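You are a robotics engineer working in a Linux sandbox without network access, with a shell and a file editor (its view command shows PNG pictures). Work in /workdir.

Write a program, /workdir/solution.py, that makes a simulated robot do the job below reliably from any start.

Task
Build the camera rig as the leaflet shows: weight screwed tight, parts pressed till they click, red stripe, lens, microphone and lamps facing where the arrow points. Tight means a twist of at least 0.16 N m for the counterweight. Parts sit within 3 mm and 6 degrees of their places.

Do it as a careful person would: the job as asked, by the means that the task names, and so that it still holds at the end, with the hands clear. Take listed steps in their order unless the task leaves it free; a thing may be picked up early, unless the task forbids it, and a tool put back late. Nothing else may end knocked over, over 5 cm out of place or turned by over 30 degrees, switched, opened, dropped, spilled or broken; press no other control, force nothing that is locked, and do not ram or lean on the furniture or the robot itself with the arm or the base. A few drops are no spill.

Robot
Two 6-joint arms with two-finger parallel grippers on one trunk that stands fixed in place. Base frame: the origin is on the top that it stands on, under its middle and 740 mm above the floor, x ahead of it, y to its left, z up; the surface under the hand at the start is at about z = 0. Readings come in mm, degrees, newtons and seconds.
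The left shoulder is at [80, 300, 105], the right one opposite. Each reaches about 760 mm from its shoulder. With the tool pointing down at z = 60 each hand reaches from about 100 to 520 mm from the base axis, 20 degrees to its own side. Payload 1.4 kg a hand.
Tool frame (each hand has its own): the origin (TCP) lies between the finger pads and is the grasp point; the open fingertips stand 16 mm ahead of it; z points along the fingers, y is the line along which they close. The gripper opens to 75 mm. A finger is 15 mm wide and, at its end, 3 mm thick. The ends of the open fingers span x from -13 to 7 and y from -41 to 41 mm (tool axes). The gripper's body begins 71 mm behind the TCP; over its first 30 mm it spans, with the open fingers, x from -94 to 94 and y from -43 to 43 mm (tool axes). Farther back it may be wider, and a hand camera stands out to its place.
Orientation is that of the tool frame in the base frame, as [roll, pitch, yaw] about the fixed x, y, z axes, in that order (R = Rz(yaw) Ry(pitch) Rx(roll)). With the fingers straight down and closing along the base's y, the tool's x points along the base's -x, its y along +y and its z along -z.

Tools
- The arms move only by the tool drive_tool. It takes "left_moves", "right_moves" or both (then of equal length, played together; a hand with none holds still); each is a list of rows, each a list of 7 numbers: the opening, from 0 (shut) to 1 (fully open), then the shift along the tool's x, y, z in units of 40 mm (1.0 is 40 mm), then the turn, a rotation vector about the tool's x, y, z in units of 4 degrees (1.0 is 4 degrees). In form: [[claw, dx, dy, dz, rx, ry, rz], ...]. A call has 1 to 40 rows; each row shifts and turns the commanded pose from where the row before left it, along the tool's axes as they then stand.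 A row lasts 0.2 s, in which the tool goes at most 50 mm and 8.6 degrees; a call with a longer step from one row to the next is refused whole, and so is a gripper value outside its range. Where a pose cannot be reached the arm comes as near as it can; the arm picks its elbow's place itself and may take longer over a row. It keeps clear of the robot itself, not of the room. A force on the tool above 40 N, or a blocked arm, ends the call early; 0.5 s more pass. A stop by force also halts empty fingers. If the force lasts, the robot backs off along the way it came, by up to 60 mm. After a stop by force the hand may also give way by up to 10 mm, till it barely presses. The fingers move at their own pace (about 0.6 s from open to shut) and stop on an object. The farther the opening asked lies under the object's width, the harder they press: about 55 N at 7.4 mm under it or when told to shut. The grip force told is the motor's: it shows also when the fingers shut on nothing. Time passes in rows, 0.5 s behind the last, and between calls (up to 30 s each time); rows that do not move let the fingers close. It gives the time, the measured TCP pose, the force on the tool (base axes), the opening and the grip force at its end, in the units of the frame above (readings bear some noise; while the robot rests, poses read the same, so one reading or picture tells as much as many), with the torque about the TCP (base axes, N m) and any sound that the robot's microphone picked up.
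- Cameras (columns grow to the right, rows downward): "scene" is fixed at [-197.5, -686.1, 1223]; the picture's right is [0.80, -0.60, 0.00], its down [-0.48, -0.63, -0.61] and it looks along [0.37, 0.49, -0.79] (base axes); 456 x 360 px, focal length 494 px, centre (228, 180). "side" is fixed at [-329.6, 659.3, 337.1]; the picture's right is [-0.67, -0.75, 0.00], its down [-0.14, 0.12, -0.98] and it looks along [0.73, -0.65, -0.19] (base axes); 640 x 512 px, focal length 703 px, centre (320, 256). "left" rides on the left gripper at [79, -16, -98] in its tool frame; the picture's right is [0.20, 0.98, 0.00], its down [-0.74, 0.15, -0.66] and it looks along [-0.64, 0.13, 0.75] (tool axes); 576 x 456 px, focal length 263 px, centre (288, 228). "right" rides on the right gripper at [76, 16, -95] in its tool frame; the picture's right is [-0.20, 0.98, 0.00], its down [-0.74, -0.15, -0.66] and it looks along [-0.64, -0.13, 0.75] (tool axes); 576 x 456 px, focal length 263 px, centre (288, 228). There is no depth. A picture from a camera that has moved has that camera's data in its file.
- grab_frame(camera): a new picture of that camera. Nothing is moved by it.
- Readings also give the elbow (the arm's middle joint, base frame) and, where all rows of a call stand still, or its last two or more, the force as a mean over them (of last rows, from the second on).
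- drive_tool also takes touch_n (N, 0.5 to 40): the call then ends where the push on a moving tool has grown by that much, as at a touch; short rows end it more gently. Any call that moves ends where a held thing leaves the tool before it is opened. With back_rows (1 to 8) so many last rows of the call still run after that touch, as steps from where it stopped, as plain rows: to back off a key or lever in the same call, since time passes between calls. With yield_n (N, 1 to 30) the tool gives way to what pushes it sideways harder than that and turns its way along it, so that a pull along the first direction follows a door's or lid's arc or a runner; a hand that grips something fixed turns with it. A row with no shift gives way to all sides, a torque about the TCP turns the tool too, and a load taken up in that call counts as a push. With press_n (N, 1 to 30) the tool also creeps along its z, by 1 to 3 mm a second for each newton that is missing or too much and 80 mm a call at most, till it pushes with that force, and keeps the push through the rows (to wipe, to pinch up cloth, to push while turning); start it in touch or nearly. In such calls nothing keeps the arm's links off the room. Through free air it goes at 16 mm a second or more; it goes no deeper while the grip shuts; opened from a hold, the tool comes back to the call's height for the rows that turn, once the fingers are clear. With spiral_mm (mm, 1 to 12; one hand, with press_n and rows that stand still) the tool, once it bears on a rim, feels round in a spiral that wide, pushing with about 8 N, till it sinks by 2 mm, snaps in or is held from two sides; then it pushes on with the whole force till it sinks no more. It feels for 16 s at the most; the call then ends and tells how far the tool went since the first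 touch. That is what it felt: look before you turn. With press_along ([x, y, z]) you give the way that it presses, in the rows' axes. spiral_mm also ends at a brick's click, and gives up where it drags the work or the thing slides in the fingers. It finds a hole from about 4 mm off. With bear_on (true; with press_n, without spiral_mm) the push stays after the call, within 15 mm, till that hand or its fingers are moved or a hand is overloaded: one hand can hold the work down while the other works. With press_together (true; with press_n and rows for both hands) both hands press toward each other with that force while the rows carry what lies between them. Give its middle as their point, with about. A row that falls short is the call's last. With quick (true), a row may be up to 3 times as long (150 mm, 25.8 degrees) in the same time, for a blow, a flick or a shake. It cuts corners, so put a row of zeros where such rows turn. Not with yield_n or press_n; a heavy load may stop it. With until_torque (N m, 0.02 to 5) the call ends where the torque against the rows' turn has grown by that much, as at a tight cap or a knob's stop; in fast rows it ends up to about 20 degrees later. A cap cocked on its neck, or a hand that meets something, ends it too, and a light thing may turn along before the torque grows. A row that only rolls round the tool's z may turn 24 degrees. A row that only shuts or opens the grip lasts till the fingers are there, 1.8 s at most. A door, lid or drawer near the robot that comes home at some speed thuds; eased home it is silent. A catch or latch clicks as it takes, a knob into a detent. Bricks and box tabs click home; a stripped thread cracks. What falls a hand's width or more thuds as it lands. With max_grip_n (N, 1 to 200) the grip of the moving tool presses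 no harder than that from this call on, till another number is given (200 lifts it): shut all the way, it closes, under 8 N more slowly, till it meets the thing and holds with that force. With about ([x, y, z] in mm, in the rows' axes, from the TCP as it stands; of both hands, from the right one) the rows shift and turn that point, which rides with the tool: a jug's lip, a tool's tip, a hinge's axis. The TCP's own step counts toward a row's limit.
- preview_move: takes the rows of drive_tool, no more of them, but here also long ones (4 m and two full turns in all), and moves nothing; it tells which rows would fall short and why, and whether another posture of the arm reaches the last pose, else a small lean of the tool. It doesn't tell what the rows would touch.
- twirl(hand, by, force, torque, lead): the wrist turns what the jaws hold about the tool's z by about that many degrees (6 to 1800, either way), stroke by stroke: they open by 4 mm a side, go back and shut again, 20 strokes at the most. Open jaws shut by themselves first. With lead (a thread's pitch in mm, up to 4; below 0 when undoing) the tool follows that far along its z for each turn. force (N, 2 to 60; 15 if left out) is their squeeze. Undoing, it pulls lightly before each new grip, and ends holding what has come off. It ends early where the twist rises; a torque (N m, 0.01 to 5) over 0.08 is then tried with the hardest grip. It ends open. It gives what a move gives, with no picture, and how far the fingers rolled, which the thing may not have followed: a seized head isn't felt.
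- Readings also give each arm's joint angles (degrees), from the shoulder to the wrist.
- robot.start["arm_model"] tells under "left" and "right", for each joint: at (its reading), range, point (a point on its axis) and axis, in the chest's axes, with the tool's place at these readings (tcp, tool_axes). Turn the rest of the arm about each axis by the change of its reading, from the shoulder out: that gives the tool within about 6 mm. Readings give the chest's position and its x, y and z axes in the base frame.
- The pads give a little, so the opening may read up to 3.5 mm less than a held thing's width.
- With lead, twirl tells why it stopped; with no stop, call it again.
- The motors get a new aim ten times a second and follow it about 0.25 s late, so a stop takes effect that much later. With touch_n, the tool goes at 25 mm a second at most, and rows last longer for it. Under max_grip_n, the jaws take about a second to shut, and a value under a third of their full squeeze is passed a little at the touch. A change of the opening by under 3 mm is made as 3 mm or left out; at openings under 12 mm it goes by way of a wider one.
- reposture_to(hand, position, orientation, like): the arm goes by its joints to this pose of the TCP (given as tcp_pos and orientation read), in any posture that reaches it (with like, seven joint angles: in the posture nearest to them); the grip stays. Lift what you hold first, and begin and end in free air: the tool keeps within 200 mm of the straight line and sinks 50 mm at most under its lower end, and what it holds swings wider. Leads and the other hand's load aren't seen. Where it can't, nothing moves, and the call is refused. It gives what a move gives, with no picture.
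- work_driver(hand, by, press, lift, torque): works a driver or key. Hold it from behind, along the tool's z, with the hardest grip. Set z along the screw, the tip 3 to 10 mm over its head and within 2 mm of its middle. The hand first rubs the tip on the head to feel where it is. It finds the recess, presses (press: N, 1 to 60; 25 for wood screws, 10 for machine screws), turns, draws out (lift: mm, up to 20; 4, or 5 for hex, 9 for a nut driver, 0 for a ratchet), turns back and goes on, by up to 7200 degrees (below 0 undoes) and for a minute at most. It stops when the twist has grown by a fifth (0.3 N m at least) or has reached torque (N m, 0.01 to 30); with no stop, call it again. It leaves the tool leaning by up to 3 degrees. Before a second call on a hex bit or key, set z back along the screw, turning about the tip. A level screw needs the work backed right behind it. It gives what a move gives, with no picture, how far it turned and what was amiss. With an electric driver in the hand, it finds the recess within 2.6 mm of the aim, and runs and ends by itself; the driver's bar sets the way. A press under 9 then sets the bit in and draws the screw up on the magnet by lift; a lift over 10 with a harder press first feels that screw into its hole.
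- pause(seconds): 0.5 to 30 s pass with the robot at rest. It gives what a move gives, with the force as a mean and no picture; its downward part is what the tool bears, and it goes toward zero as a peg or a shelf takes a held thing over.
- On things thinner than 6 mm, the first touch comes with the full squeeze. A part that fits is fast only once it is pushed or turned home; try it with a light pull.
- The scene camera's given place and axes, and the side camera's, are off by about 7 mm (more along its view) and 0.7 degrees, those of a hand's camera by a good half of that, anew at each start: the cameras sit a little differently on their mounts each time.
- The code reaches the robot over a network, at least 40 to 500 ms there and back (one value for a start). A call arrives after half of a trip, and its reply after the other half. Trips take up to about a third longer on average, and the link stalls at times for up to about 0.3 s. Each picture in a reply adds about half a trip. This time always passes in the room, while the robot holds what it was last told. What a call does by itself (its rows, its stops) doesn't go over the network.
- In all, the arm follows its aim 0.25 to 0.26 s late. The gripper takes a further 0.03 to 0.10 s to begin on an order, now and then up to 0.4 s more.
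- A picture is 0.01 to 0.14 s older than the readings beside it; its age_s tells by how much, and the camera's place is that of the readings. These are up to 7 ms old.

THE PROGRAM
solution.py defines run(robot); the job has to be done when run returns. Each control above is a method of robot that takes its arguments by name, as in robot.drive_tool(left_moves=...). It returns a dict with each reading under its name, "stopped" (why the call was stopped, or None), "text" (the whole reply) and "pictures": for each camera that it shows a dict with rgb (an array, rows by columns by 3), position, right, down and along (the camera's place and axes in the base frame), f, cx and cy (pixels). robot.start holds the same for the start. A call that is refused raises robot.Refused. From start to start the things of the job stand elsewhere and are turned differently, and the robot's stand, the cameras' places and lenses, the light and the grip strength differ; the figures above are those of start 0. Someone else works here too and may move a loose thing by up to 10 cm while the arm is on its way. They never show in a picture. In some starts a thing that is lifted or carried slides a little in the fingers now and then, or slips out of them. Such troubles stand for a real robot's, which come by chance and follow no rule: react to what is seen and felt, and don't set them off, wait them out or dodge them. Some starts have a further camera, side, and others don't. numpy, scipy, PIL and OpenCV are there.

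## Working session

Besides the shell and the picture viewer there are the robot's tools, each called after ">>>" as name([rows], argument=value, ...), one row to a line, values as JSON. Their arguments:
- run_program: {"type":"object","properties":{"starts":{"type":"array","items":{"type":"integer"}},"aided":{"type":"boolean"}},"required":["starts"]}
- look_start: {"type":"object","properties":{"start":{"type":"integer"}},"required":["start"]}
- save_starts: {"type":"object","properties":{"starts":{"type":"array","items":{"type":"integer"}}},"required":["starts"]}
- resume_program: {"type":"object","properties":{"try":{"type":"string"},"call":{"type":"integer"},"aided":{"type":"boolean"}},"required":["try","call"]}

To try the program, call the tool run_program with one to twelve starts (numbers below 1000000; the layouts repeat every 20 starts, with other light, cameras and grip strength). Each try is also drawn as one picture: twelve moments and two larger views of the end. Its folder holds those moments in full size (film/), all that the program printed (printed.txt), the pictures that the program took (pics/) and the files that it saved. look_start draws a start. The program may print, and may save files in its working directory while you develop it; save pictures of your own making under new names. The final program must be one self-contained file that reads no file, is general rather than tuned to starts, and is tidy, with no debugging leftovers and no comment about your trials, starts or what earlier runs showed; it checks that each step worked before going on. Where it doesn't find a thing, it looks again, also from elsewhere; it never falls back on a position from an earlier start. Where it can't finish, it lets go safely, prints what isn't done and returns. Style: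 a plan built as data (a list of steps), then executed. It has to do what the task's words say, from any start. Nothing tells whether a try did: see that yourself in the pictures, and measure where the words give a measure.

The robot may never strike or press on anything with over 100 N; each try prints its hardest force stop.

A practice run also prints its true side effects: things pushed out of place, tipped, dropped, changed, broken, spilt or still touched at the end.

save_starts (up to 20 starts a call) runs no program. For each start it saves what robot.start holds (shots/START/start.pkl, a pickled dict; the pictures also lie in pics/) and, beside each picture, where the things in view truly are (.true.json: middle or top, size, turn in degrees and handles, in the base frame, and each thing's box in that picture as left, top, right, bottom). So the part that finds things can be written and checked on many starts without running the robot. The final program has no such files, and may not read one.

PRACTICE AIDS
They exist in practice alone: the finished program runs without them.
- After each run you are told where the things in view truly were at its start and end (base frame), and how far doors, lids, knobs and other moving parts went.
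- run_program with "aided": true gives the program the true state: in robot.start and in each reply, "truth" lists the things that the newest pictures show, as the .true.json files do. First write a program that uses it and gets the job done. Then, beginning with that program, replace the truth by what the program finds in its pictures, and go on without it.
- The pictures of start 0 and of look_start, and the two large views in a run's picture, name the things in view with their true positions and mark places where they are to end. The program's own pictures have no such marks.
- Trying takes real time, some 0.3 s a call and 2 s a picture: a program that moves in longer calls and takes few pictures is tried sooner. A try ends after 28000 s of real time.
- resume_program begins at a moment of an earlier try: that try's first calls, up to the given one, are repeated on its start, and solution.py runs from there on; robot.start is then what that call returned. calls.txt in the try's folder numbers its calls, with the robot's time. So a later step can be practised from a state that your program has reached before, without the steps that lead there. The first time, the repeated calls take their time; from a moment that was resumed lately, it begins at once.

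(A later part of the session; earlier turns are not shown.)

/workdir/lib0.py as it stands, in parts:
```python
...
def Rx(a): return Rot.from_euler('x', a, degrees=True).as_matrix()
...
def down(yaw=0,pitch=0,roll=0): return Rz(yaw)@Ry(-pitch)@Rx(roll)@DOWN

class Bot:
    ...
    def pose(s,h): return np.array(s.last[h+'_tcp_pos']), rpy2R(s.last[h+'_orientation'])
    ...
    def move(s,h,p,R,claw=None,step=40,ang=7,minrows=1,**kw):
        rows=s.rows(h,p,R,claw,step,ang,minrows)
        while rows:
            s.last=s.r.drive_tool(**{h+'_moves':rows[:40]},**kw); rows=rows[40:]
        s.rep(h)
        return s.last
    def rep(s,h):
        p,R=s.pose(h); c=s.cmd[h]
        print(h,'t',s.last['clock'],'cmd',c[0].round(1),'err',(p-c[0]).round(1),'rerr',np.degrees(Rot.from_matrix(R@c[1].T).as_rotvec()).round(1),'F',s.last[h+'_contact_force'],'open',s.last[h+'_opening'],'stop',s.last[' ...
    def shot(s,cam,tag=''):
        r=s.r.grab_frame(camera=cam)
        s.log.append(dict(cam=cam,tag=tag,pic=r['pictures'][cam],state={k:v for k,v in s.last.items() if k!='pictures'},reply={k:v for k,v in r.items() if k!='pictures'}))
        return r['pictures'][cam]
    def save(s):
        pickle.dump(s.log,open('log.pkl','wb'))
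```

View /workdir/v/a.png

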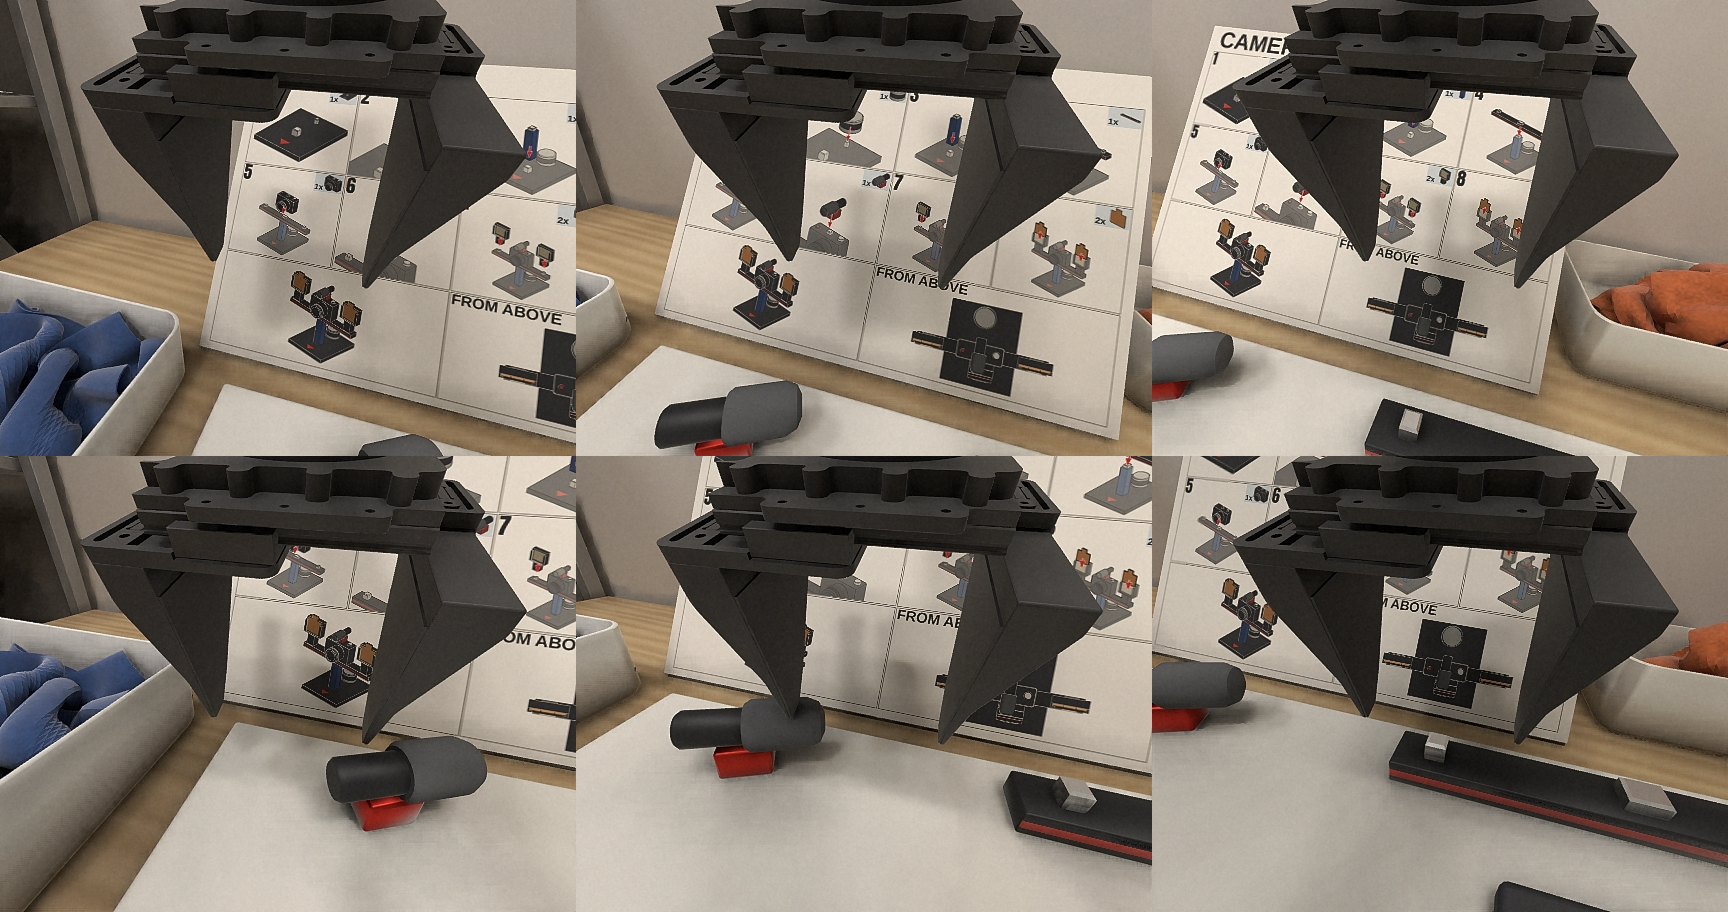

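```bash
cd /workdir; cat > kin.py <<'EOF'
import numpy as np, pickle
from scipy.spatial.transform import Rotation as Rot
def axrot(a,t):
    x,y,z=a; c,s=np.cos(t),np.sin(t); C=1-c
    return np.array([[c+x*x*C,x*y*C-z*s,x*z*C+y*s],[y*x*C+z*s,c+y*y*C,y*z*C-x*s],[z*x*C-y*s,z*y*C+x*s,c+z*z*C]])
class Kin:
    def __init__(s,start,h):
        m=start['arm_model'][h]; idx=[0,1,3,4,5,6]
        ch=np.array(start['chest position'])
        s.at=np.array(m['at'])[idx]; s.rng=np.array(m['range'])[idx]
        s.pt=np.array(m['point'])[idx]+ch; s.ax=np.array(m['axis'])[idx]
        s.ax/=np.linalg.norm(s.ax,axis=1)[:,None]
        s.tcp=np.array(m['tcp'])+ch
        s.R0=Rot.from_matrix(np.array(m['tool_axes']).T).as_matrix()
    def fk(s,q,full=False):
        R=np.eye(3); t=np.zeros(3); P=[];A=[]
        for i in range(6):
            P.append(R@s.pt[i]+t); A.append(R@s.ax[i])
            Ri=axrot(s.ax[i],np.radians(q[i]-s.at[i]))
            t=t+R@(s.pt[i]-Ri@s.pt[i]); R=R@Ri
        if full: return R@s.tcp+t,R@s.R0,np.array(P),np.array(A)
        return R@s.tcp+t,R@s.R0
    def ik(s,p,R,q0=None,it=40):
        q=np.array(s.at if q0 is None else q0,float)
        for _ in range(it):
            pp,RR,P,A=s.fk(q,True)
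            e=np.r_[p-pp,200*Rot.from_matrix(R@RR.T).as_rotvec()]
            if np.abs(e).max()<0.05: break
            J=np.vstack([np.cross(A,pp-P).T,200*A.T])
            dq=np.degrees(np.linalg.solve(J.T@J+25*np.eye(6),J.T@e))
            q=q+dq*min(1,25/np.abs(dq).max())
        return q,np.abs(e).max()
    def margin(s,q): return np.minimum(q-s.rng[:,0],s.rng[:,1]-q)
EOF
python3 -c "
from kin import *; from lib0 import *
st=pickle.load(open('shots/1/start.pkl','rb'))
K=Kin(st,'left')
print(K.pt,K.ax,K.at,K.tcp)
print(K.fk([0.2, 24.6, 67.8, 87.5, 89.8, 0.3]))
np.set_printoptions(precision=0,suppress=True,linewidth=200)
for pitch in (0,10,20,30,45,60,90):
  print('pitch',pitch)
  for r in (100,150,200,250,300,350,400,450,500,550,600):
    ok=[]
    for z in range(0,500,5):
        q,e=K.ik(np.array([60+r,300,z]),down(0,pitch))
        if e<1 and K.margin(q).min()>0: ok.append(z)
    print('  r',r,(min(ok),max(ok)) if ok else None,end='')
  print()
"

```

```text
[[ 59.8 300.1  64.2]
 [ 79.8 300.  105.1]
 [191.3 299.6 344.5]
 [441.9 298.6 372.5]
 [481.1 298.4 298.3]
 [441.4 298.5 263.2]] [[ 0.          0.         -1.        ]
 [ 0.00389997  0.9999924   0.        ]
 [ 0.00389997  0.9999924   0.        ]
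 [ 0.00389997  0.9999924   0.        ]
 [ 0.99998088 -0.00389993 -0.00479991]
 [ 0.00489991  0.00359993  0.99998152]] [ 0.22 24.97 72.42 82.89 89.79  0.32] [396.8 297.9 132.4]
(array([393.46061573, 298.07386555, 154.51274473]), array([[-0.99999699, -0.00173513,  0.00173718],
       [-0.00174112,  0.99999252, -0.00345507],
       [-0.00173117, -0.00345808, -0.99999252]]))
pitch 0
  r 100 (0, 150)  r 150 (0, 170)  r 200 (0, 175)  r 250 (0, 175)  r 300 (0, 165)  r 350 (0, 145)  r 400 (0, 110)  r 450 (0, 50)  r 500 None  r 550 None  r 600 None
pitch 10
  r 100 (0, 165)  r 150 (0, 195)  r 200 (0, 210)  r 250 (0, 215)  r 300 (0, 210)  r 350 (0, 195)  r 400 (0, 170)  r 450 (0, 125)  r 500 (0, 50)  r 550 None  r 600 None
pitch 20
  r 100 (0, 190)  r 150 (0, 225)  r 200 (0, 250)  r 250 (0, 255)  r 300 (0, 255)  r 350 (0, 250)  r 400 (0, 225)  r 450 (0, 190)  r 500 (0, 135)  r 550 (0, 30)  r 600 None
pitch 30
  r 100 (0, 225)  r 150 (0, 265)  r 200 (0, 290)  r 250 (0, 300)  r 300 (0, 305)  r 350 (0, 300)  r 400 (0, 280)  r 450 (0, 250)  r 500 (0, 205)  r 550 (0, 135)  r 600 (0, 15)
pitch 45
  r 100 (60, 290)  r 150 (0, 330)  r 200 (0, 360)  r 250 (0, 370)  r 300 (0, 375)  r 350 (0, 370)  r 400 (0, 355)  r 450 (0, 330)  r 500 (0, 290)  r 550 (0, 240)  r 600 (0, 175)
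pitch 60
  r 100 (155, 370)  r 150 (100, 410)  r 200 (35, 435)  r 250 (20, 445)  r 300 (0, 450)  r 350 (0, 440)  r 400 (0, 425)  r 450 (0, 400)  r 500 (0, 370)  r 550 (0, 330)  r 600 (0, 280)
pitch 90
  r 100 (305, 495)  r 150 (275, 495)  r 200 (220, 495)  r 250 (150, 495)  r 300 (140, 495)  r 350 (85, 495)  r 400 (75, 495)  r 450 (55, 495)  r 500 (20, 495)  r 550 (0, 490)  r 600 (0, 450)
```

```bash
cd /workdir; cat lib0.py > solution.py; cat >> solution.py <<'EOF'
def run(robot):
    b=Bot(robot)
    b.move('left',[400,300,170],down(0,20))
    b.move('left',[450,300,260],down(0,45))
    # leaflet plane: from (533,z=0) to about (680,265)
    for (y,s) in ((410,.75),(310,.75),(210,.75),(110,.75),(110,.47),(210,.47),(310,.47),(410,.47),(360,.18),(160,.18)):
        P=np.array([533+150*s,y,265*s])
        R=down(0,40)
        d=np.array([np.sin(np.radians(60)),0,-np.cos(np.radians(60))])
        cam=P-d*160
        p=cam-R@np.array([79,-16,-98])
        b.move('left',p,R)
        b.shot('left')
    b.save()
EOF

```

```text
(no output)
```

>>> run_program(starts=[1])

```text
start 1: the program ran to its end; ended at 18 s after 22 calls; force stops 0; side effects: none; picture: runs/003_start1/film.png
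truly, at the start (base frame, mm): rig foot middle [318.0, 30.0, 28.0], turned -90.0 degrees; lamp filter middle [273.0, -260.0, 49.0], turned -90.0 degrees; lamp filter middle [323.0, -260.0, 49.0], turned -90.0 degrees; counterweight middle [297.0, -137.0, 26.0], turned -16.0 degrees; column middle [268.0, 170.0, 65.0], turned -90.0 degrees; cross rail middle [465.0, 30.0, 24.0], turned -90.0 degrees; camera middle [270.0, 262.0, 47.0], turned 16.0 degrees; microphone middle [455.0, 319.0, 33.0], turned 24.0 degrees; video lamp middle [391.0, -220.0, 58.0], turned 176.0 degrees; video lamp middle [438.0, -300.0, 58.0], turned -86.0 degrees; filter stand middle [298.0, -260.0, 18.0], turned -90.0 degrees; green napkin middle [434.0, -478.0, 20.0], its own corners [[363.0, -566.0, 6.0], [509.0, -558.0, 6.0], [512.0, -422.0, 7.0], [354.0, -428.0, 5.0]], 27% lying open; camera rig leaflet middle [627.0, 259.0, 133.0], turned -90.0 degrees; napkin tub middle [433.0, -545.0, 30.0], turned -90.0 degrees; prep board middle [353.0, 30.0, 5.0], turned -90.0 degrees; towel tub middle [433.0, 575.0, 30.0], turned -90.0 degrees
truly, at the end (base frame, mm): rig foot middle [318.0, 30.0, 28.0], turned -90.0 degrees; lamp filter middle [273.0, -260.0, 49.0], turned -90.0 degrees; lamp filter middle [323.0, -260.0, 49.0], turned -90.0 degrees; counterweight middle [297.0, -137.0, 26.0], turned -16.0 degrees; column middle [268.0, 170.0, 65.0], turned -90.0 degrees; cross rail middle [465.0, 30.0, 24.0], turned -90.0 degrees; camera middle [270.0, 262.0, 47.0], turned 16.0 degrees; microphone middle [455.0, 319.0, 33.0], turned 24.0 degrees; video lamp middle [391.0, -220.0, 58.0], turned 176.0 degrees; video lamp middle [438.0, -300.0, 58.0], turned -86.0 degrees; camera rig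 leaflet middle [627.0, 259.0, 133.0], turned -90.0 degrees; filter stand middle [298.0, -260.0, 18.0], turned -90.0 degrees; green napkin middle [434.0, -478.0, 20.0], its own corners [[363.0, -566.0, 6.0], [509.0, -558.0, 6.0], [512.0, -422.0, 7.0], [354.0, -428.0, 5.0]], 27% lying open; prep board middle [353.0, 30.0, 5.0], turned -90.0 degrees; napkin tub middle [433.0, -545.0, 30.0], turned -90.0 degrees; orange t-shirt middle [641.0, -125.0, 40.0], its own corners (two of the hem, then the upper outer ends) [[661.0, -75.0, 5.0], [657.0, -140.0, 6.0], [662.0, -210.0, 5.0], [600.0, -59.0, 5.0]], the middle of its top edge [649.0, -177.0, 52.0], 17% lying open
left t 1.4 cmd [400. 300. 170.] err [-0.2  0.  -0.3] rerr [-0.1  0.1  0.2] F [5.0, -0.6, 3.5] open 74.9 stop None pics []
left t 2.8 cmd [450. 300. 260.] err [ 0.  -0.9 -0.1] rerr [ 0.1 -0.   0. ] F [2.6, -0.1, 3.1] open 74.9 stop None pics []
left t 4.3 cmd [630.4 426.  254.5] err [-64.1 -45.3   0. ] rerr [ 0.1 -1.1 -0. ] F [0.2, -0.7, 0.7] open 74.9 stop None pics []
left t 5.8 cmd [630.4 326.  254.5] err [-60.  -44.5   6.1] rerr [ 0.1 -3.  -0.1] F [-2.4, 0.5, -0.2] open 74.9 stop None pics []
left t 7.3 cmd [630.4 226.  254.5] err [-66.5 -25.2  -7. ] rerr [ 0.5 -0.3 -0.2] F [4.0, -1.4, 1.0] open 74.9 stop None pics []
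left t 8.4 cmd [630.4 126.  254.5] err [-61.2  66.    4.1] rerr [-0.2 -3.3 -0.2] F [-3.3, 1.1, -0.7] open 74.9 stop None pics []
left t 10.0 cmd [588.4 126.  180.3] err [-61.4  66.6   2. ] rerr [-0.2 -3.  -0.1] F [-5.3, 1.5, -1.0] open 74.9 stop None pics []
left t 11.5 cmd [588.4 226.  180.3] err [-63.7  66.2  -2.6] rerr [ 0.2 -1.7  0.2] F [-1.7, 1.3, -2.9] open 74.9 stop None pics []
left t 13.0 cmd [588.4 326.  180.3] err [-61.7  66.4  -1.9] rerr [ 0.2 -2.1  0.3] F [0.0, -1.2, 0.4] open 74.9 stop None pics []
left t 14.5 cmd [588.4 426.  180.3] err [-64.5  67.8  -3.7] rerr [ 0.2 -1.9  0.2] F [-7.1, -4.5, -3.2] open 74.9 stop None pics []
left t 16.1 cmd [544.9 376.  103.4] err [-60.4  68.7  -5.8] rerr [ 0.1 -1.9 -0.1] F [4.6, 2.5, 0.8] open 74.9 stop None pics []
left t 18.0 cmd [544.9 176.  103.4] err [-60.2  67.6  -1.4] rerr [ 0.1 -2.  -0.1] F [-3.8, 1.3, -1.3] open 74.9 stop None pics []
```

```bash
cd /workdir; cat > mont.py <<'EOF'
import sys,glob
from PIL import Image, ImageDraw
def mont(files,out,cols=3,rot=True,scale=1.0):
    ims=[]
    for f in files:
        im=Image.open(f).convert('RGB')
        if rot and ('left' in f or 'right' in f): im=im.rotate(180)
        im=im.resize((int(576*scale),int(456*scale)),Image.LANCZOS)
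        ImageDraw.Draw(im).text((3,3),f.split('/')[-1],fill=(255,255,0))
        ims.append(im)
    w,h=ims[0].size
    W=Image.new('RGB',(w*cols,h*((len(ims)+cols-1)//cols)))
    for i,im in enumerate(ims): W.paste(im,((i%cols)*w,(i//cols)*h))
    W.save(out)
if __name__=='__main__':
    mont(sys.argv[3:],'v/a.png',int(sys.argv[1]),True,float(sys.argv[2]))
EOF
python3 mont.py 3 1 $(ls runs/003_start1/pics/*_left.png | tail -n 9)
```

```text
(no output)
```

View /workdir/v/a.png

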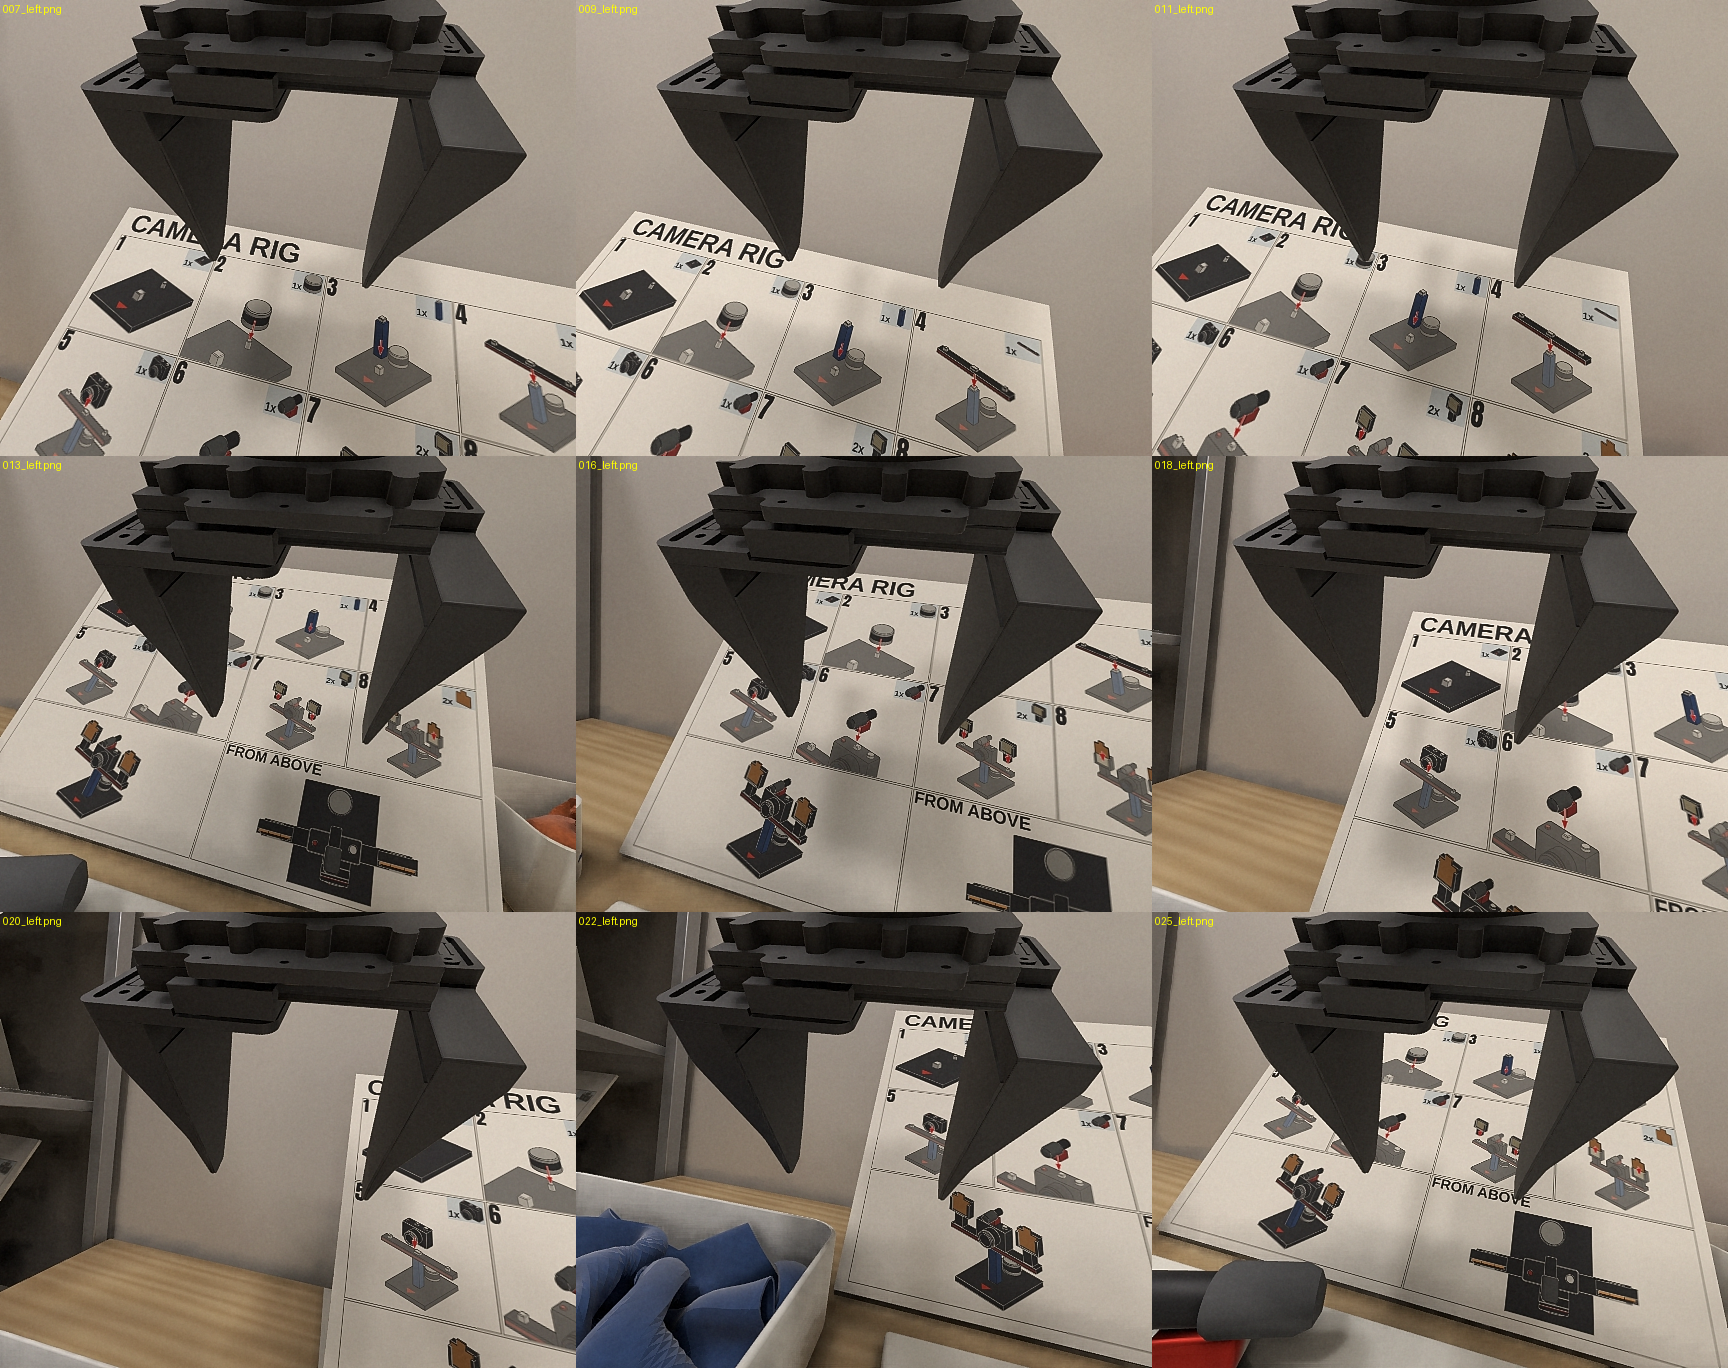

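```bash
cd /workdir; python3 -c "
from PIL import Image
def c(n,box,s=4):
    im=Image.open(f'runs/003_start1/pics/{n}_left.png').rotate(180).crop(box)
    return im.resize((im.width*s,im.height*s),Image.BICUBIC)
W=Image.new('RGB',(1800,1300),'white')
W.paste(c('022',(355,265,495,410),5),(0,0))
W.paste(c('025',(305,290,505,430),5),(720,0))
W.paste(c('016',(230,225,576,350),5),(0,720))
W.save('v/a.png')"
```

```text
(no output)
```

View /workdir/v/a.png

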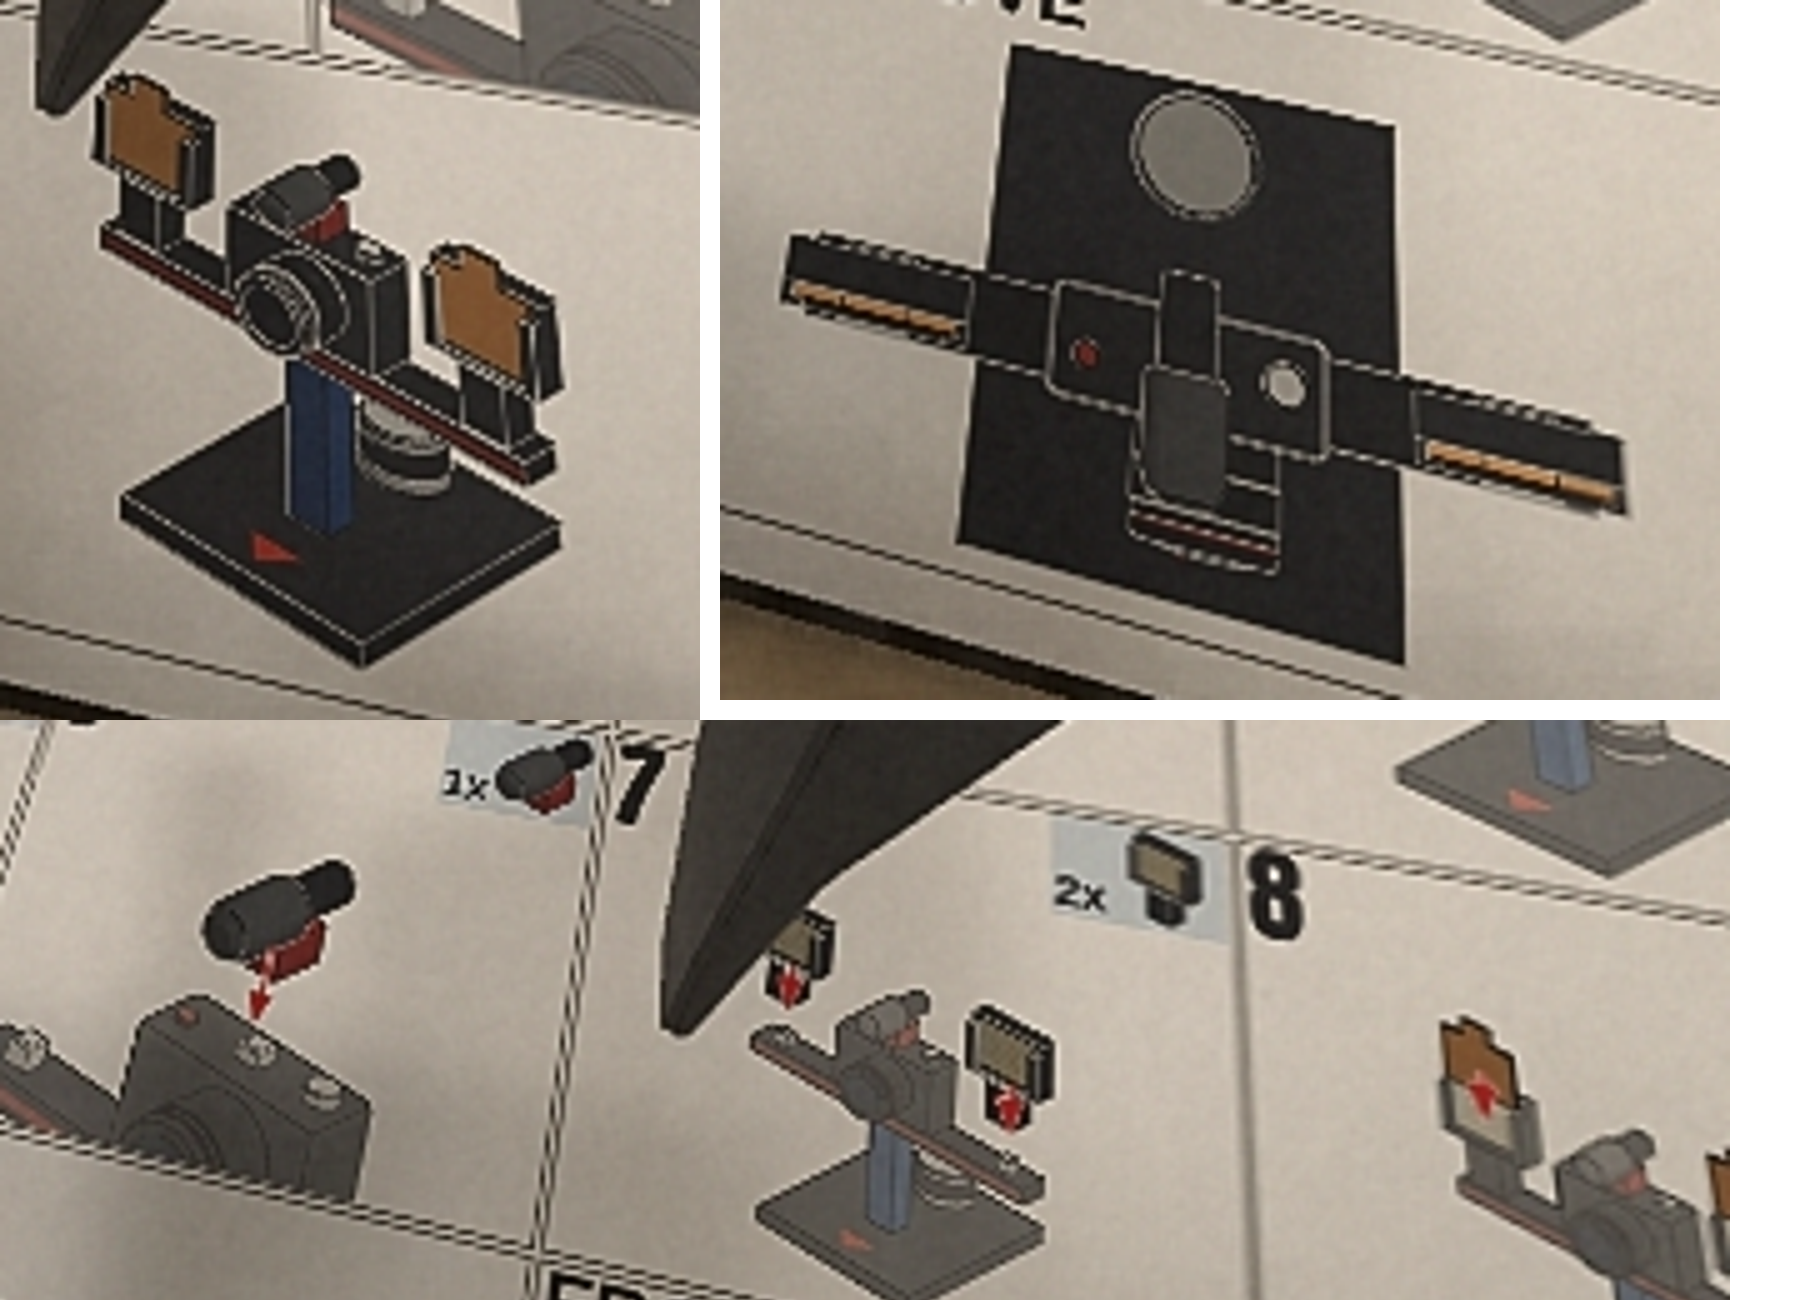

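```bash
cd /workdir; cat > lib1.py <<'EOF'
CAM={'left':np.array([79,-16,-98.]),'right':np.array([76,16,-95.])}
class Bot2(Bot):
    def __init__(s,robot):
        super().__init__(robot)
        s.K={h:Kin(robot.start,h) for h in ('left','right')}
        s.cam={}
        for h in ('left','right'):
            p,R=s.pose(h); c=robot.start['pictures'][h]
            s.cam[h]=(R.T@(c['position']-p),R.T@np.array([c['right'],c['down'],c['along']]).T)
        s.qc={h:s.q(h) for h in ('left','right')}
    def q(s,h): return np.array(s.last[h+'_joint angles'])[[0,1,3,4,5,6]]
    def pts(s,h,q):
        p,R,P,A=s.K[h].fk(q,True)
        G=np.array([[0,40,16],[0,-40,16],[35,75,-65],[-35,75,-65],[35,-75,-65],[-35,-75,-65],[100,20,-85],[100,-20,-85],[-70,0,-170]])
        return np.vstack([G@R.T+p,P[3]-[0,0,45],P[4]-[0,0,45]])
    def jmove(s,h,q,claw=None,still=2):
        q0=s.qc[h]; n=int(np.ceil(max(np.abs(q-q0).max()/5,1)))
        rows=[]
        for i in range(1,n+1):
            p,R=s.K[h].fk(q0+(q-q0)*i/n)
            rows+=s.rows(h,p,R,claw,45,8)
        rows+=[[s.claw[h],0,0,0,0,0,0]]*still
        while rows:
            s.last=s.r.drive_tool(**{h+'_moves':rows[:40]}); rows=rows[40:]
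            if 'reach' in s.last['text'] : print(s.last['text'])
        s.qc[h]=np.array(q,float); s.rep(h)
    def safe(s,h,q,zmin=135,xmax=520):
        P=s.pts(h,q)
        return P[:,2].min()>zmin and (P[:,0]-0.5*P[:,2]).max()<xmax-40 and P[:,0].min()>100
    def pathsafe(s,h,q0,q,**k):
        return all(s.safe(h,q0+(q-q0)*t,**k) for t in np.linspace(0.05,1,12))
    def views(s,h,P,n,rng,dmin=130,dmax=260,zmin=135):
        out=[]; K=s.K[h]
        for _ in range(4000):
            az=rng.uniform(0,360); el=rng.uniform(30,88); d=rng.uniform(dmin,dmax)
            v=-np.array([np.cos(np.radians(az))*np.cos(np.radians(el)),np.sin(np.radians(az))*np.cos(np.radians(el)),np.sin(np.radians(el))])
            x=np.cross(v,rng.normal(size=3)); x/=np.linalg.norm(x)
            Rc=np.array([x,np.cross(v,x),v]).T@Rx(-rng.uniform(8,24))
            R=Rc@s.cam[h][1].T; p=P-v*d-R@s.cam[h][0]
            if p[2]<zmin or R[2,2]>0.1: continue
            q,e=K.ik(p,R,it=15)
            if e<1 and K.margin(q).min()>8 and q[2]<160 and s.safe(h,q,zmin=zmin):
                if all(np.dot(v,w)<np.cos(np.radians(18)) for _,w in out): out.append((q,v))
                if len(out)>=n: break
        return [q for q,_ in out]
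EOF
cat > build0.sh <<'EOF'
cat lib0.py kin.py lib1.py $1 > solution.py
EOF
cat > e1.py <<'EOF'
def run(robot):
    b=Bot2(robot); rng=np.random.default_rng(0)
    T=[]
    for t in robot.start['truth']: T.append(t)
    HOME=np.array([0,10,45,55,90,0.])
    for h in ('left','right'):
        p,R=b.pose(h); b.move(h,p+[-10,0,20],R); b.qc[h]=b.q(h); b.jmove(h,HOME)
    for h,names in (('left',['camera','microphone','column','rig foot','cross rail']),('right',['video lamp','counterweight','filter stand','rig foot'])):
        for t in T:
            if t['name'] not in names: continue
            for q in b.views(h,np.array(t['centre']),5,rng,dmax=300 if t['name'] in('rig foot','cross rail') else 230):
                if not b.pathsafe(h,b.qc[h],q,zmin=128):
                    if not b.pathsafe(h,HOME,q,zmin=128) or not b.pathsafe(h,HOME,b.qc[h],zmin=128): continue
                    b.jmove(h,HOME)
                b.jmove(h,q); b.shot(h,t['name'])
        b.jmove(h,HOME)
    b.save()
EOF
sh build0.sh e1.py
python3 -c "
exec(open('solution.py').read())
class R: pass
r=R(); r.start=pickle.load(open('shots/1/start.pkl','rb'))
b=Bot2(r)
print(b.K['left'].fk([0,10,45,55,90,0.]), b.pts('left',[0,10,45,55,90,0.]).round())
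print(b.cam)
rng=np.random.default_rng(0)
t=time.time(); print(np.round(b.views('left',np.array([270,262,47.]),5,rng))); print(time.time()-t)
"
```

```text
(array([502.69105684, 300.04266502, 431.33725834]), array([[-3.42016292e-01,  1.73768857e-06,  9.39694023e-01],
       [-3.57576807e-05,  9.99999999e-01, -1.48637723e-05],
       [-9.39694022e-01, -3.86849311e-05, -3.42016292e-01]])) [[518. 340. 426.]
 [518. 260. 426.]
 [430. 375. 421.]
 [454. 375. 486.]
 [430. 225. 421.]
 [454. 225. 486.]
 [389. 320. 366.]
 [389. 280. 366.]
 [367. 300. 555.]
 [292. 300. 510.]
 [375. 300. 522.]]
{'left': (array([ 80.23948637, -16.00139983, -97.52594542]), array([[ 0.20348508, -0.73854555, -0.64269178],
       [ 0.97905685,  0.15241383,  0.1348188 ],
       [-0.00165209, -0.65671202,  0.75417922]])), 'right': (array([ 79.52883643,  15.64247566, -98.08494855]), array([[-2.02907370e-01, -7.38246431e-01, -6.43184088e-01],
       [ 9.79208157e-01, -1.53508442e-01, -1.32732987e-01],
       [-6.27795658e-04, -6.56752363e-01,  7.54064986e-01]]))}
[[-22. -36. 125.  79.  73.  99.]
 [ 20. -20. 113.  79.  85. -79.]
 [ 25. -29. 116.  79. 108.  70.]
 [ 15. -34. 118.  79.  91. -53.]
 [-24. -30. 121.  79.  67.  30.]]
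1.5843491554260254
```

```bash
cd /workdir; sed -i 's/HOME=np.array(\[0,10,45,55,90,0.\])/HOME=np.array([0,-15,95,70,90,0.])/' e1.py; sh build0.sh e1.py
python3 -c "
exec(open('solution.py').read())
class R: pass
r=R(); r.start=pickle.load(open('shots/1/start.pkl','rb'))
b=Bot2(r)
H=np.array([0,-15,95,70,90,0.])
print(b.K['left'].fk(H), b.pts('left',H).round())
for t in np.linspace(0,1,6): print(b.K['left'].fk(b.q('left')*(1-t)+H*t)[0])
"
```

```text
(array([324.36445457, 300.05341024, 231.73205789]), array([[-8.66023354e-01, -9.43785144e-06,  5.00003551e-01],
       [-4.18317782e-06,  1.00000000e+00,  1.16301609e-05],
       [-5.00003551e-01,  7.98038720e-06, -8.66023354e-01]])) [[332. 340. 218.]
 [332. 260. 218.]
 [262. 375. 271.]
 [322. 375. 306.]
 [262. 225. 271.]
 [322. 225. 306.]
 [195. 320. 255.]
 [195. 280. 255.]
 [300. 300. 414.]
 [242. 300. 417.]
 [314. 300. 373.]]
[396.8472111  298.06183999 132.31340882]
[385.89170466 298.49053606 157.25103962]
[372.73535128 298.90867616 179.83577359]
[357.79966079 299.31103724 199.85884388]
[341.52592103 299.69355835 217.18057583]
[324.36445457 300.05341024 231.73205789]
```

>>> run_program(starts=[1], aided=true)

```text
start 1: the program ran to its end; ended at 225 s after 82 calls; force stops 0; side effects: none; picture: runs/004_start1/film.png
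truly, at the start (base frame, mm): rig foot middle [318.0, 30.0, 28.0], turned -90.0 degrees; lamp filter middle [273.0, -260.0, 49.0], turned -90.0 degrees; lamp filter middle [323.0, -260.0, 49.0], turned -90.0 degrees; counterweight middle [297.0, -137.0, 26.0], turned -16.0 degrees; column middle [268.0, 170.0, 65.0], turned -90.0 degrees; cross rail middle [465.0, 30.0, 24.0], turned -90.0 degrees; camera middle [270.0, 262.0, 47.0], turned 16.0 degrees; microphone middle [455.0, 319.0, 33.0], turned 24.0 degrees; video lamp middle [391.0, -220.0, 58.0], turned 176.0 degrees; video lamp middle [438.0, -300.0, 58.0], turned -86.0 degrees; filter stand middle [298.0, -260.0, 18.0], turned -90.0 degrees; green napkin middle [434.0, -478.0, 20.0], its own corners [[363.0, -566.0, 6.0], [509.0, -558.0, 6.0], [512.0, -422.0, 7.0], [354.0, -428.0, 5.0]], 27% lying open; camera rig leaflet middle [627.0, 259.0, 133.0], turned -90.0 degrees; napkin tub middle [433.0, -545.0, 30.0], turned -90.0 degrees; prep board middle [353.0, 30.0, 5.0], turned -90.0 degrees; towel tub middle [433.0, 575.0, 30.0], turned -90.0 degrees
truly, at the end (base frame, mm): rig foot middle [318.0, 30.0, 28.0], turned -90.0 degrees; lamp filter middle [273.0, -260.0, 49.0], turned -90.0 degrees; lamp filter middle [323.0, -260.0, 49.0], turned -90.0 degrees; counterweight middle [297.0, -137.0, 26.0], turned -16.0 degrees; column middle [268.0, 170.0, 65.0], turned -90.0 degrees; cross rail middle [465.0, 30.0, 24.0], turned -90.0 degrees; camera middle [270.0, 262.0, 47.0], turned 16.0 degrees; microphone middle [455.0, 319.0, 33.0], turned 24.0 degrees; video lamp middle [391.0, -220.0, 58.0], turned 176.0 degrees; video lamp middle [438.0, -300.0, 58.0], turned -86.0 degrees; filter stand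 middle [298.0, -260.0, 18.0], turned -90.0 degrees; green napkin middle [434.0, -478.0, 20.0], its own corners [[363.0, -566.0, 6.0], [509.0, -558.0, 6.0], [512.0, -422.0, 7.0], [354.0, -428.0, 5.0]], 27% lying open; camera rig leaflet middle [627.0, 259.0, 133.0], turned -90.0 degrees; napkin tub middle [433.0, -545.0, 30.0], turned -90.0 degrees; prep board middle [353.0, 30.0, 5.0], turned -90.0 degrees; towel tub middle [433.0, 575.0, 30.0], turned -90.0 degrees
n 74.9 stop None pics []
right t 123.8 cmd [317.7 -29.3 174.2] err [-0.3 -0.1 -1. ] rerr [-0.3 -0.5  0.2] F [-2.2, -0.3, -1.0] open 74.9 stop None pics []
right t 133.7 cmd [317.3 -19.7 193.9] err [-0.6 -0.4 -1. ] rerr [ 0.1  0.2 -0.2] F [1.5, 1.4, 0.8] open 74.9 stop None pics []
right t 142.7 cmd [293.5  29.6 163.1] err [-1.  -1.3 -1.2] rerr [-0.2 -0.2  0.2] F [2.0, 3.0, 1.6] open 74.9 stop None pics []
right t 147.2 cmd [252.9 -65.5 164.3] err [ 0.3 -0.2 -0.5] rerr [-0.1  0.2 -0.1] F [1.8, 0.2, 1.1] open 74.9 stop None pics []
right t 152.7 cmd [ 324.4 -299.9  231.7] err [-1.3  0.3 -0.5] rerr [ 0.1 -0.1  0. ] F [3.5, 0.0, 3.2] open 74.9 stop None pics []
right t 157.8 cmd [ 362.7 -190.7  156.7] err [-0.3 -0.6  0.6] rerr [ 0.5  0.1 -0.2] F [-0.8, -0.4, 0.5] open 74.9 stop None pics []
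right t 163.1 cmd [ 324.4 -299.9  231.7] err [-0.5 -0.4 -0.9] rerr [-0.4  0.   0. ] F [-0.3, -0.2, -1.8] open 74.9 stop None pics []
right t 165.4 cmd [ 371.2 -235.2  151.4] err [ 1.4 -1.   0.6] rerr [-0.  -0.1 -0.3] F [-2.4, -0.9, 0.4] open 74.9 stop None pics []
right t 168.1 cmd [ 374.3 -255.   163.4] err [ 0.1 -0.1 -0. ] rerr [-0.3  0.  -0.2] F [2.3, -0.5, 1.2] open 74.9 stop None pics []
right t 173.2 cmd [ 350.1 -209.8  164.8] err [-0.4 -1.2 -0.9] rerr [0.2 0.1 0.2] F [3.4, 0.4, 1.7] open 74.9 stop None pics []
right t 179.2 cmd [ 372.2 -206.3  165.7] err [-0.6 -0.6 -0.4] rerr [ 0.  -0.  -0.2] F [2.1, -0.7, 1.4] open 74.9 stop None pics []
right t 187.2 cmd [ 324.4 -299.9  231.7] err [-0.4 -1.3 -0.2] rerr [-0.1  0.3  0. ] F [0.1, 0.1, -0.9] open 74.9 stop None pics []
right t 191.8 cmd [ 417.1 -336.2  161. ] err [-1.3 -0.2  0.2] rerr [-0.2 -0.3  0.1] F [-0.8, 0.1, 1.2] open 74.9 stop None pics []
right t 196.8 cmd [ 324.4 -299.9  231.7] err [-0.2 -0.9 -0.4] rerr [ 0.3  0.2 -0.5] F [2.5, -0.1, 1.3] open 74.9 stop None pics []
right t 201.0 cmd [ 395.3 -282.   162.6] err [-1.5 -1.6 -0.4] rerr [0.1 0.2 0.2] F [-0.5, -0.5, -1.8] open 74.9 stop None pics []
right t 206.6 cmd [ 414.1 -278.7  166.7] err [-0.2 -1.6 -0.4] rerr [ 0.1 -0.1 -0.2] F [-3.7, -0.6, -1.2] open 74.9 stop None pics []
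right t 212.9 cmd [ 427.8 -311.   154.8] err [-0.6 -1.2 -1.5] rerr [-0.4  0.3  0.2] F [3.2, 0.0, 0.4] open 74.9 stop None pics []
right t 220.8 cmd [ 424.7 -318.4  155.9] err [-0.8 -1.4 -0.5] rerr [ 0.1  0.  -0.2] F [2.5, -0.6, 0.5] open 74.9 stop None pics []
right t 225.4 cmd [ 324.4 -299.9  231.7] err [-1.  -1.2 -1.2] rerr [-0.1  0.   0. ] F [1.1, -0.3, 1.0] open 74.9 stop None pics []
```

```bash
cd /workdir; python3 -c "
import pickle
from PIL import Image, ImageDraw
L=pickle.load(open('runs/004_start1/log.pkl','rb'))
print([(i,l['cam'],l['tag']) for i,l in enumerate(L)])
for k in range(0,len(L),12):
    W=Image.new('RGB',(576*4,456*3))
    for i,l in enumerate(L[k:k+12]):
        im=Image.fromarray(l['pic']['rgb']).rotate(180); ImageDraw.Draw(im).text((3,3),str(k+i),fill=(255,255,0))
        W.paste(im,((i%4)*576,(i//4)*456))
    W.save(f'v/m{k//12}.png')
"
```

```text
[(0, 'left', 'rig foot'), (1, 'left', 'rig foot'), (2, 'left', 'rig foot'), (3, 'left', 'rig foot'), (4, 'left', 'rig foot'), (5, 'left', 'column'), (6, 'left', 'column'), (7, 'left', 'column'), (8, 'left', 'column'), (9, 'left', 'column'), (10, 'left', 'cross rail'), (11, 'left', 'cross rail'), (12, 'left', 'cross rail'), (13, 'left', 'cross rail'), (14, 'left', 'cross rail'), (15, 'left', 'camera'), (16, 'left', 'camera'), (17, 'left', 'camera'), (18, 'right', 'rig foot'), (19, 'right', 'rig foot'), (20, 'right', 'rig foot'), (21, 'right', 'rig foot'), (22, 'right', 'rig foot'), (23, 'right', 'video lamp'), (24, 'right', 'video lamp'), (25, 'right', 'video lamp'), (26, 'right', 'video lamp'), (27, 'right', 'video lamp'), (28, 'right', 'video lamp'), (29, 'right', 'video lamp'), (30, 'right', 'video lamp'), (31, 'right', 'video lamp'), (32, 'right', 'video lamp')]
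```

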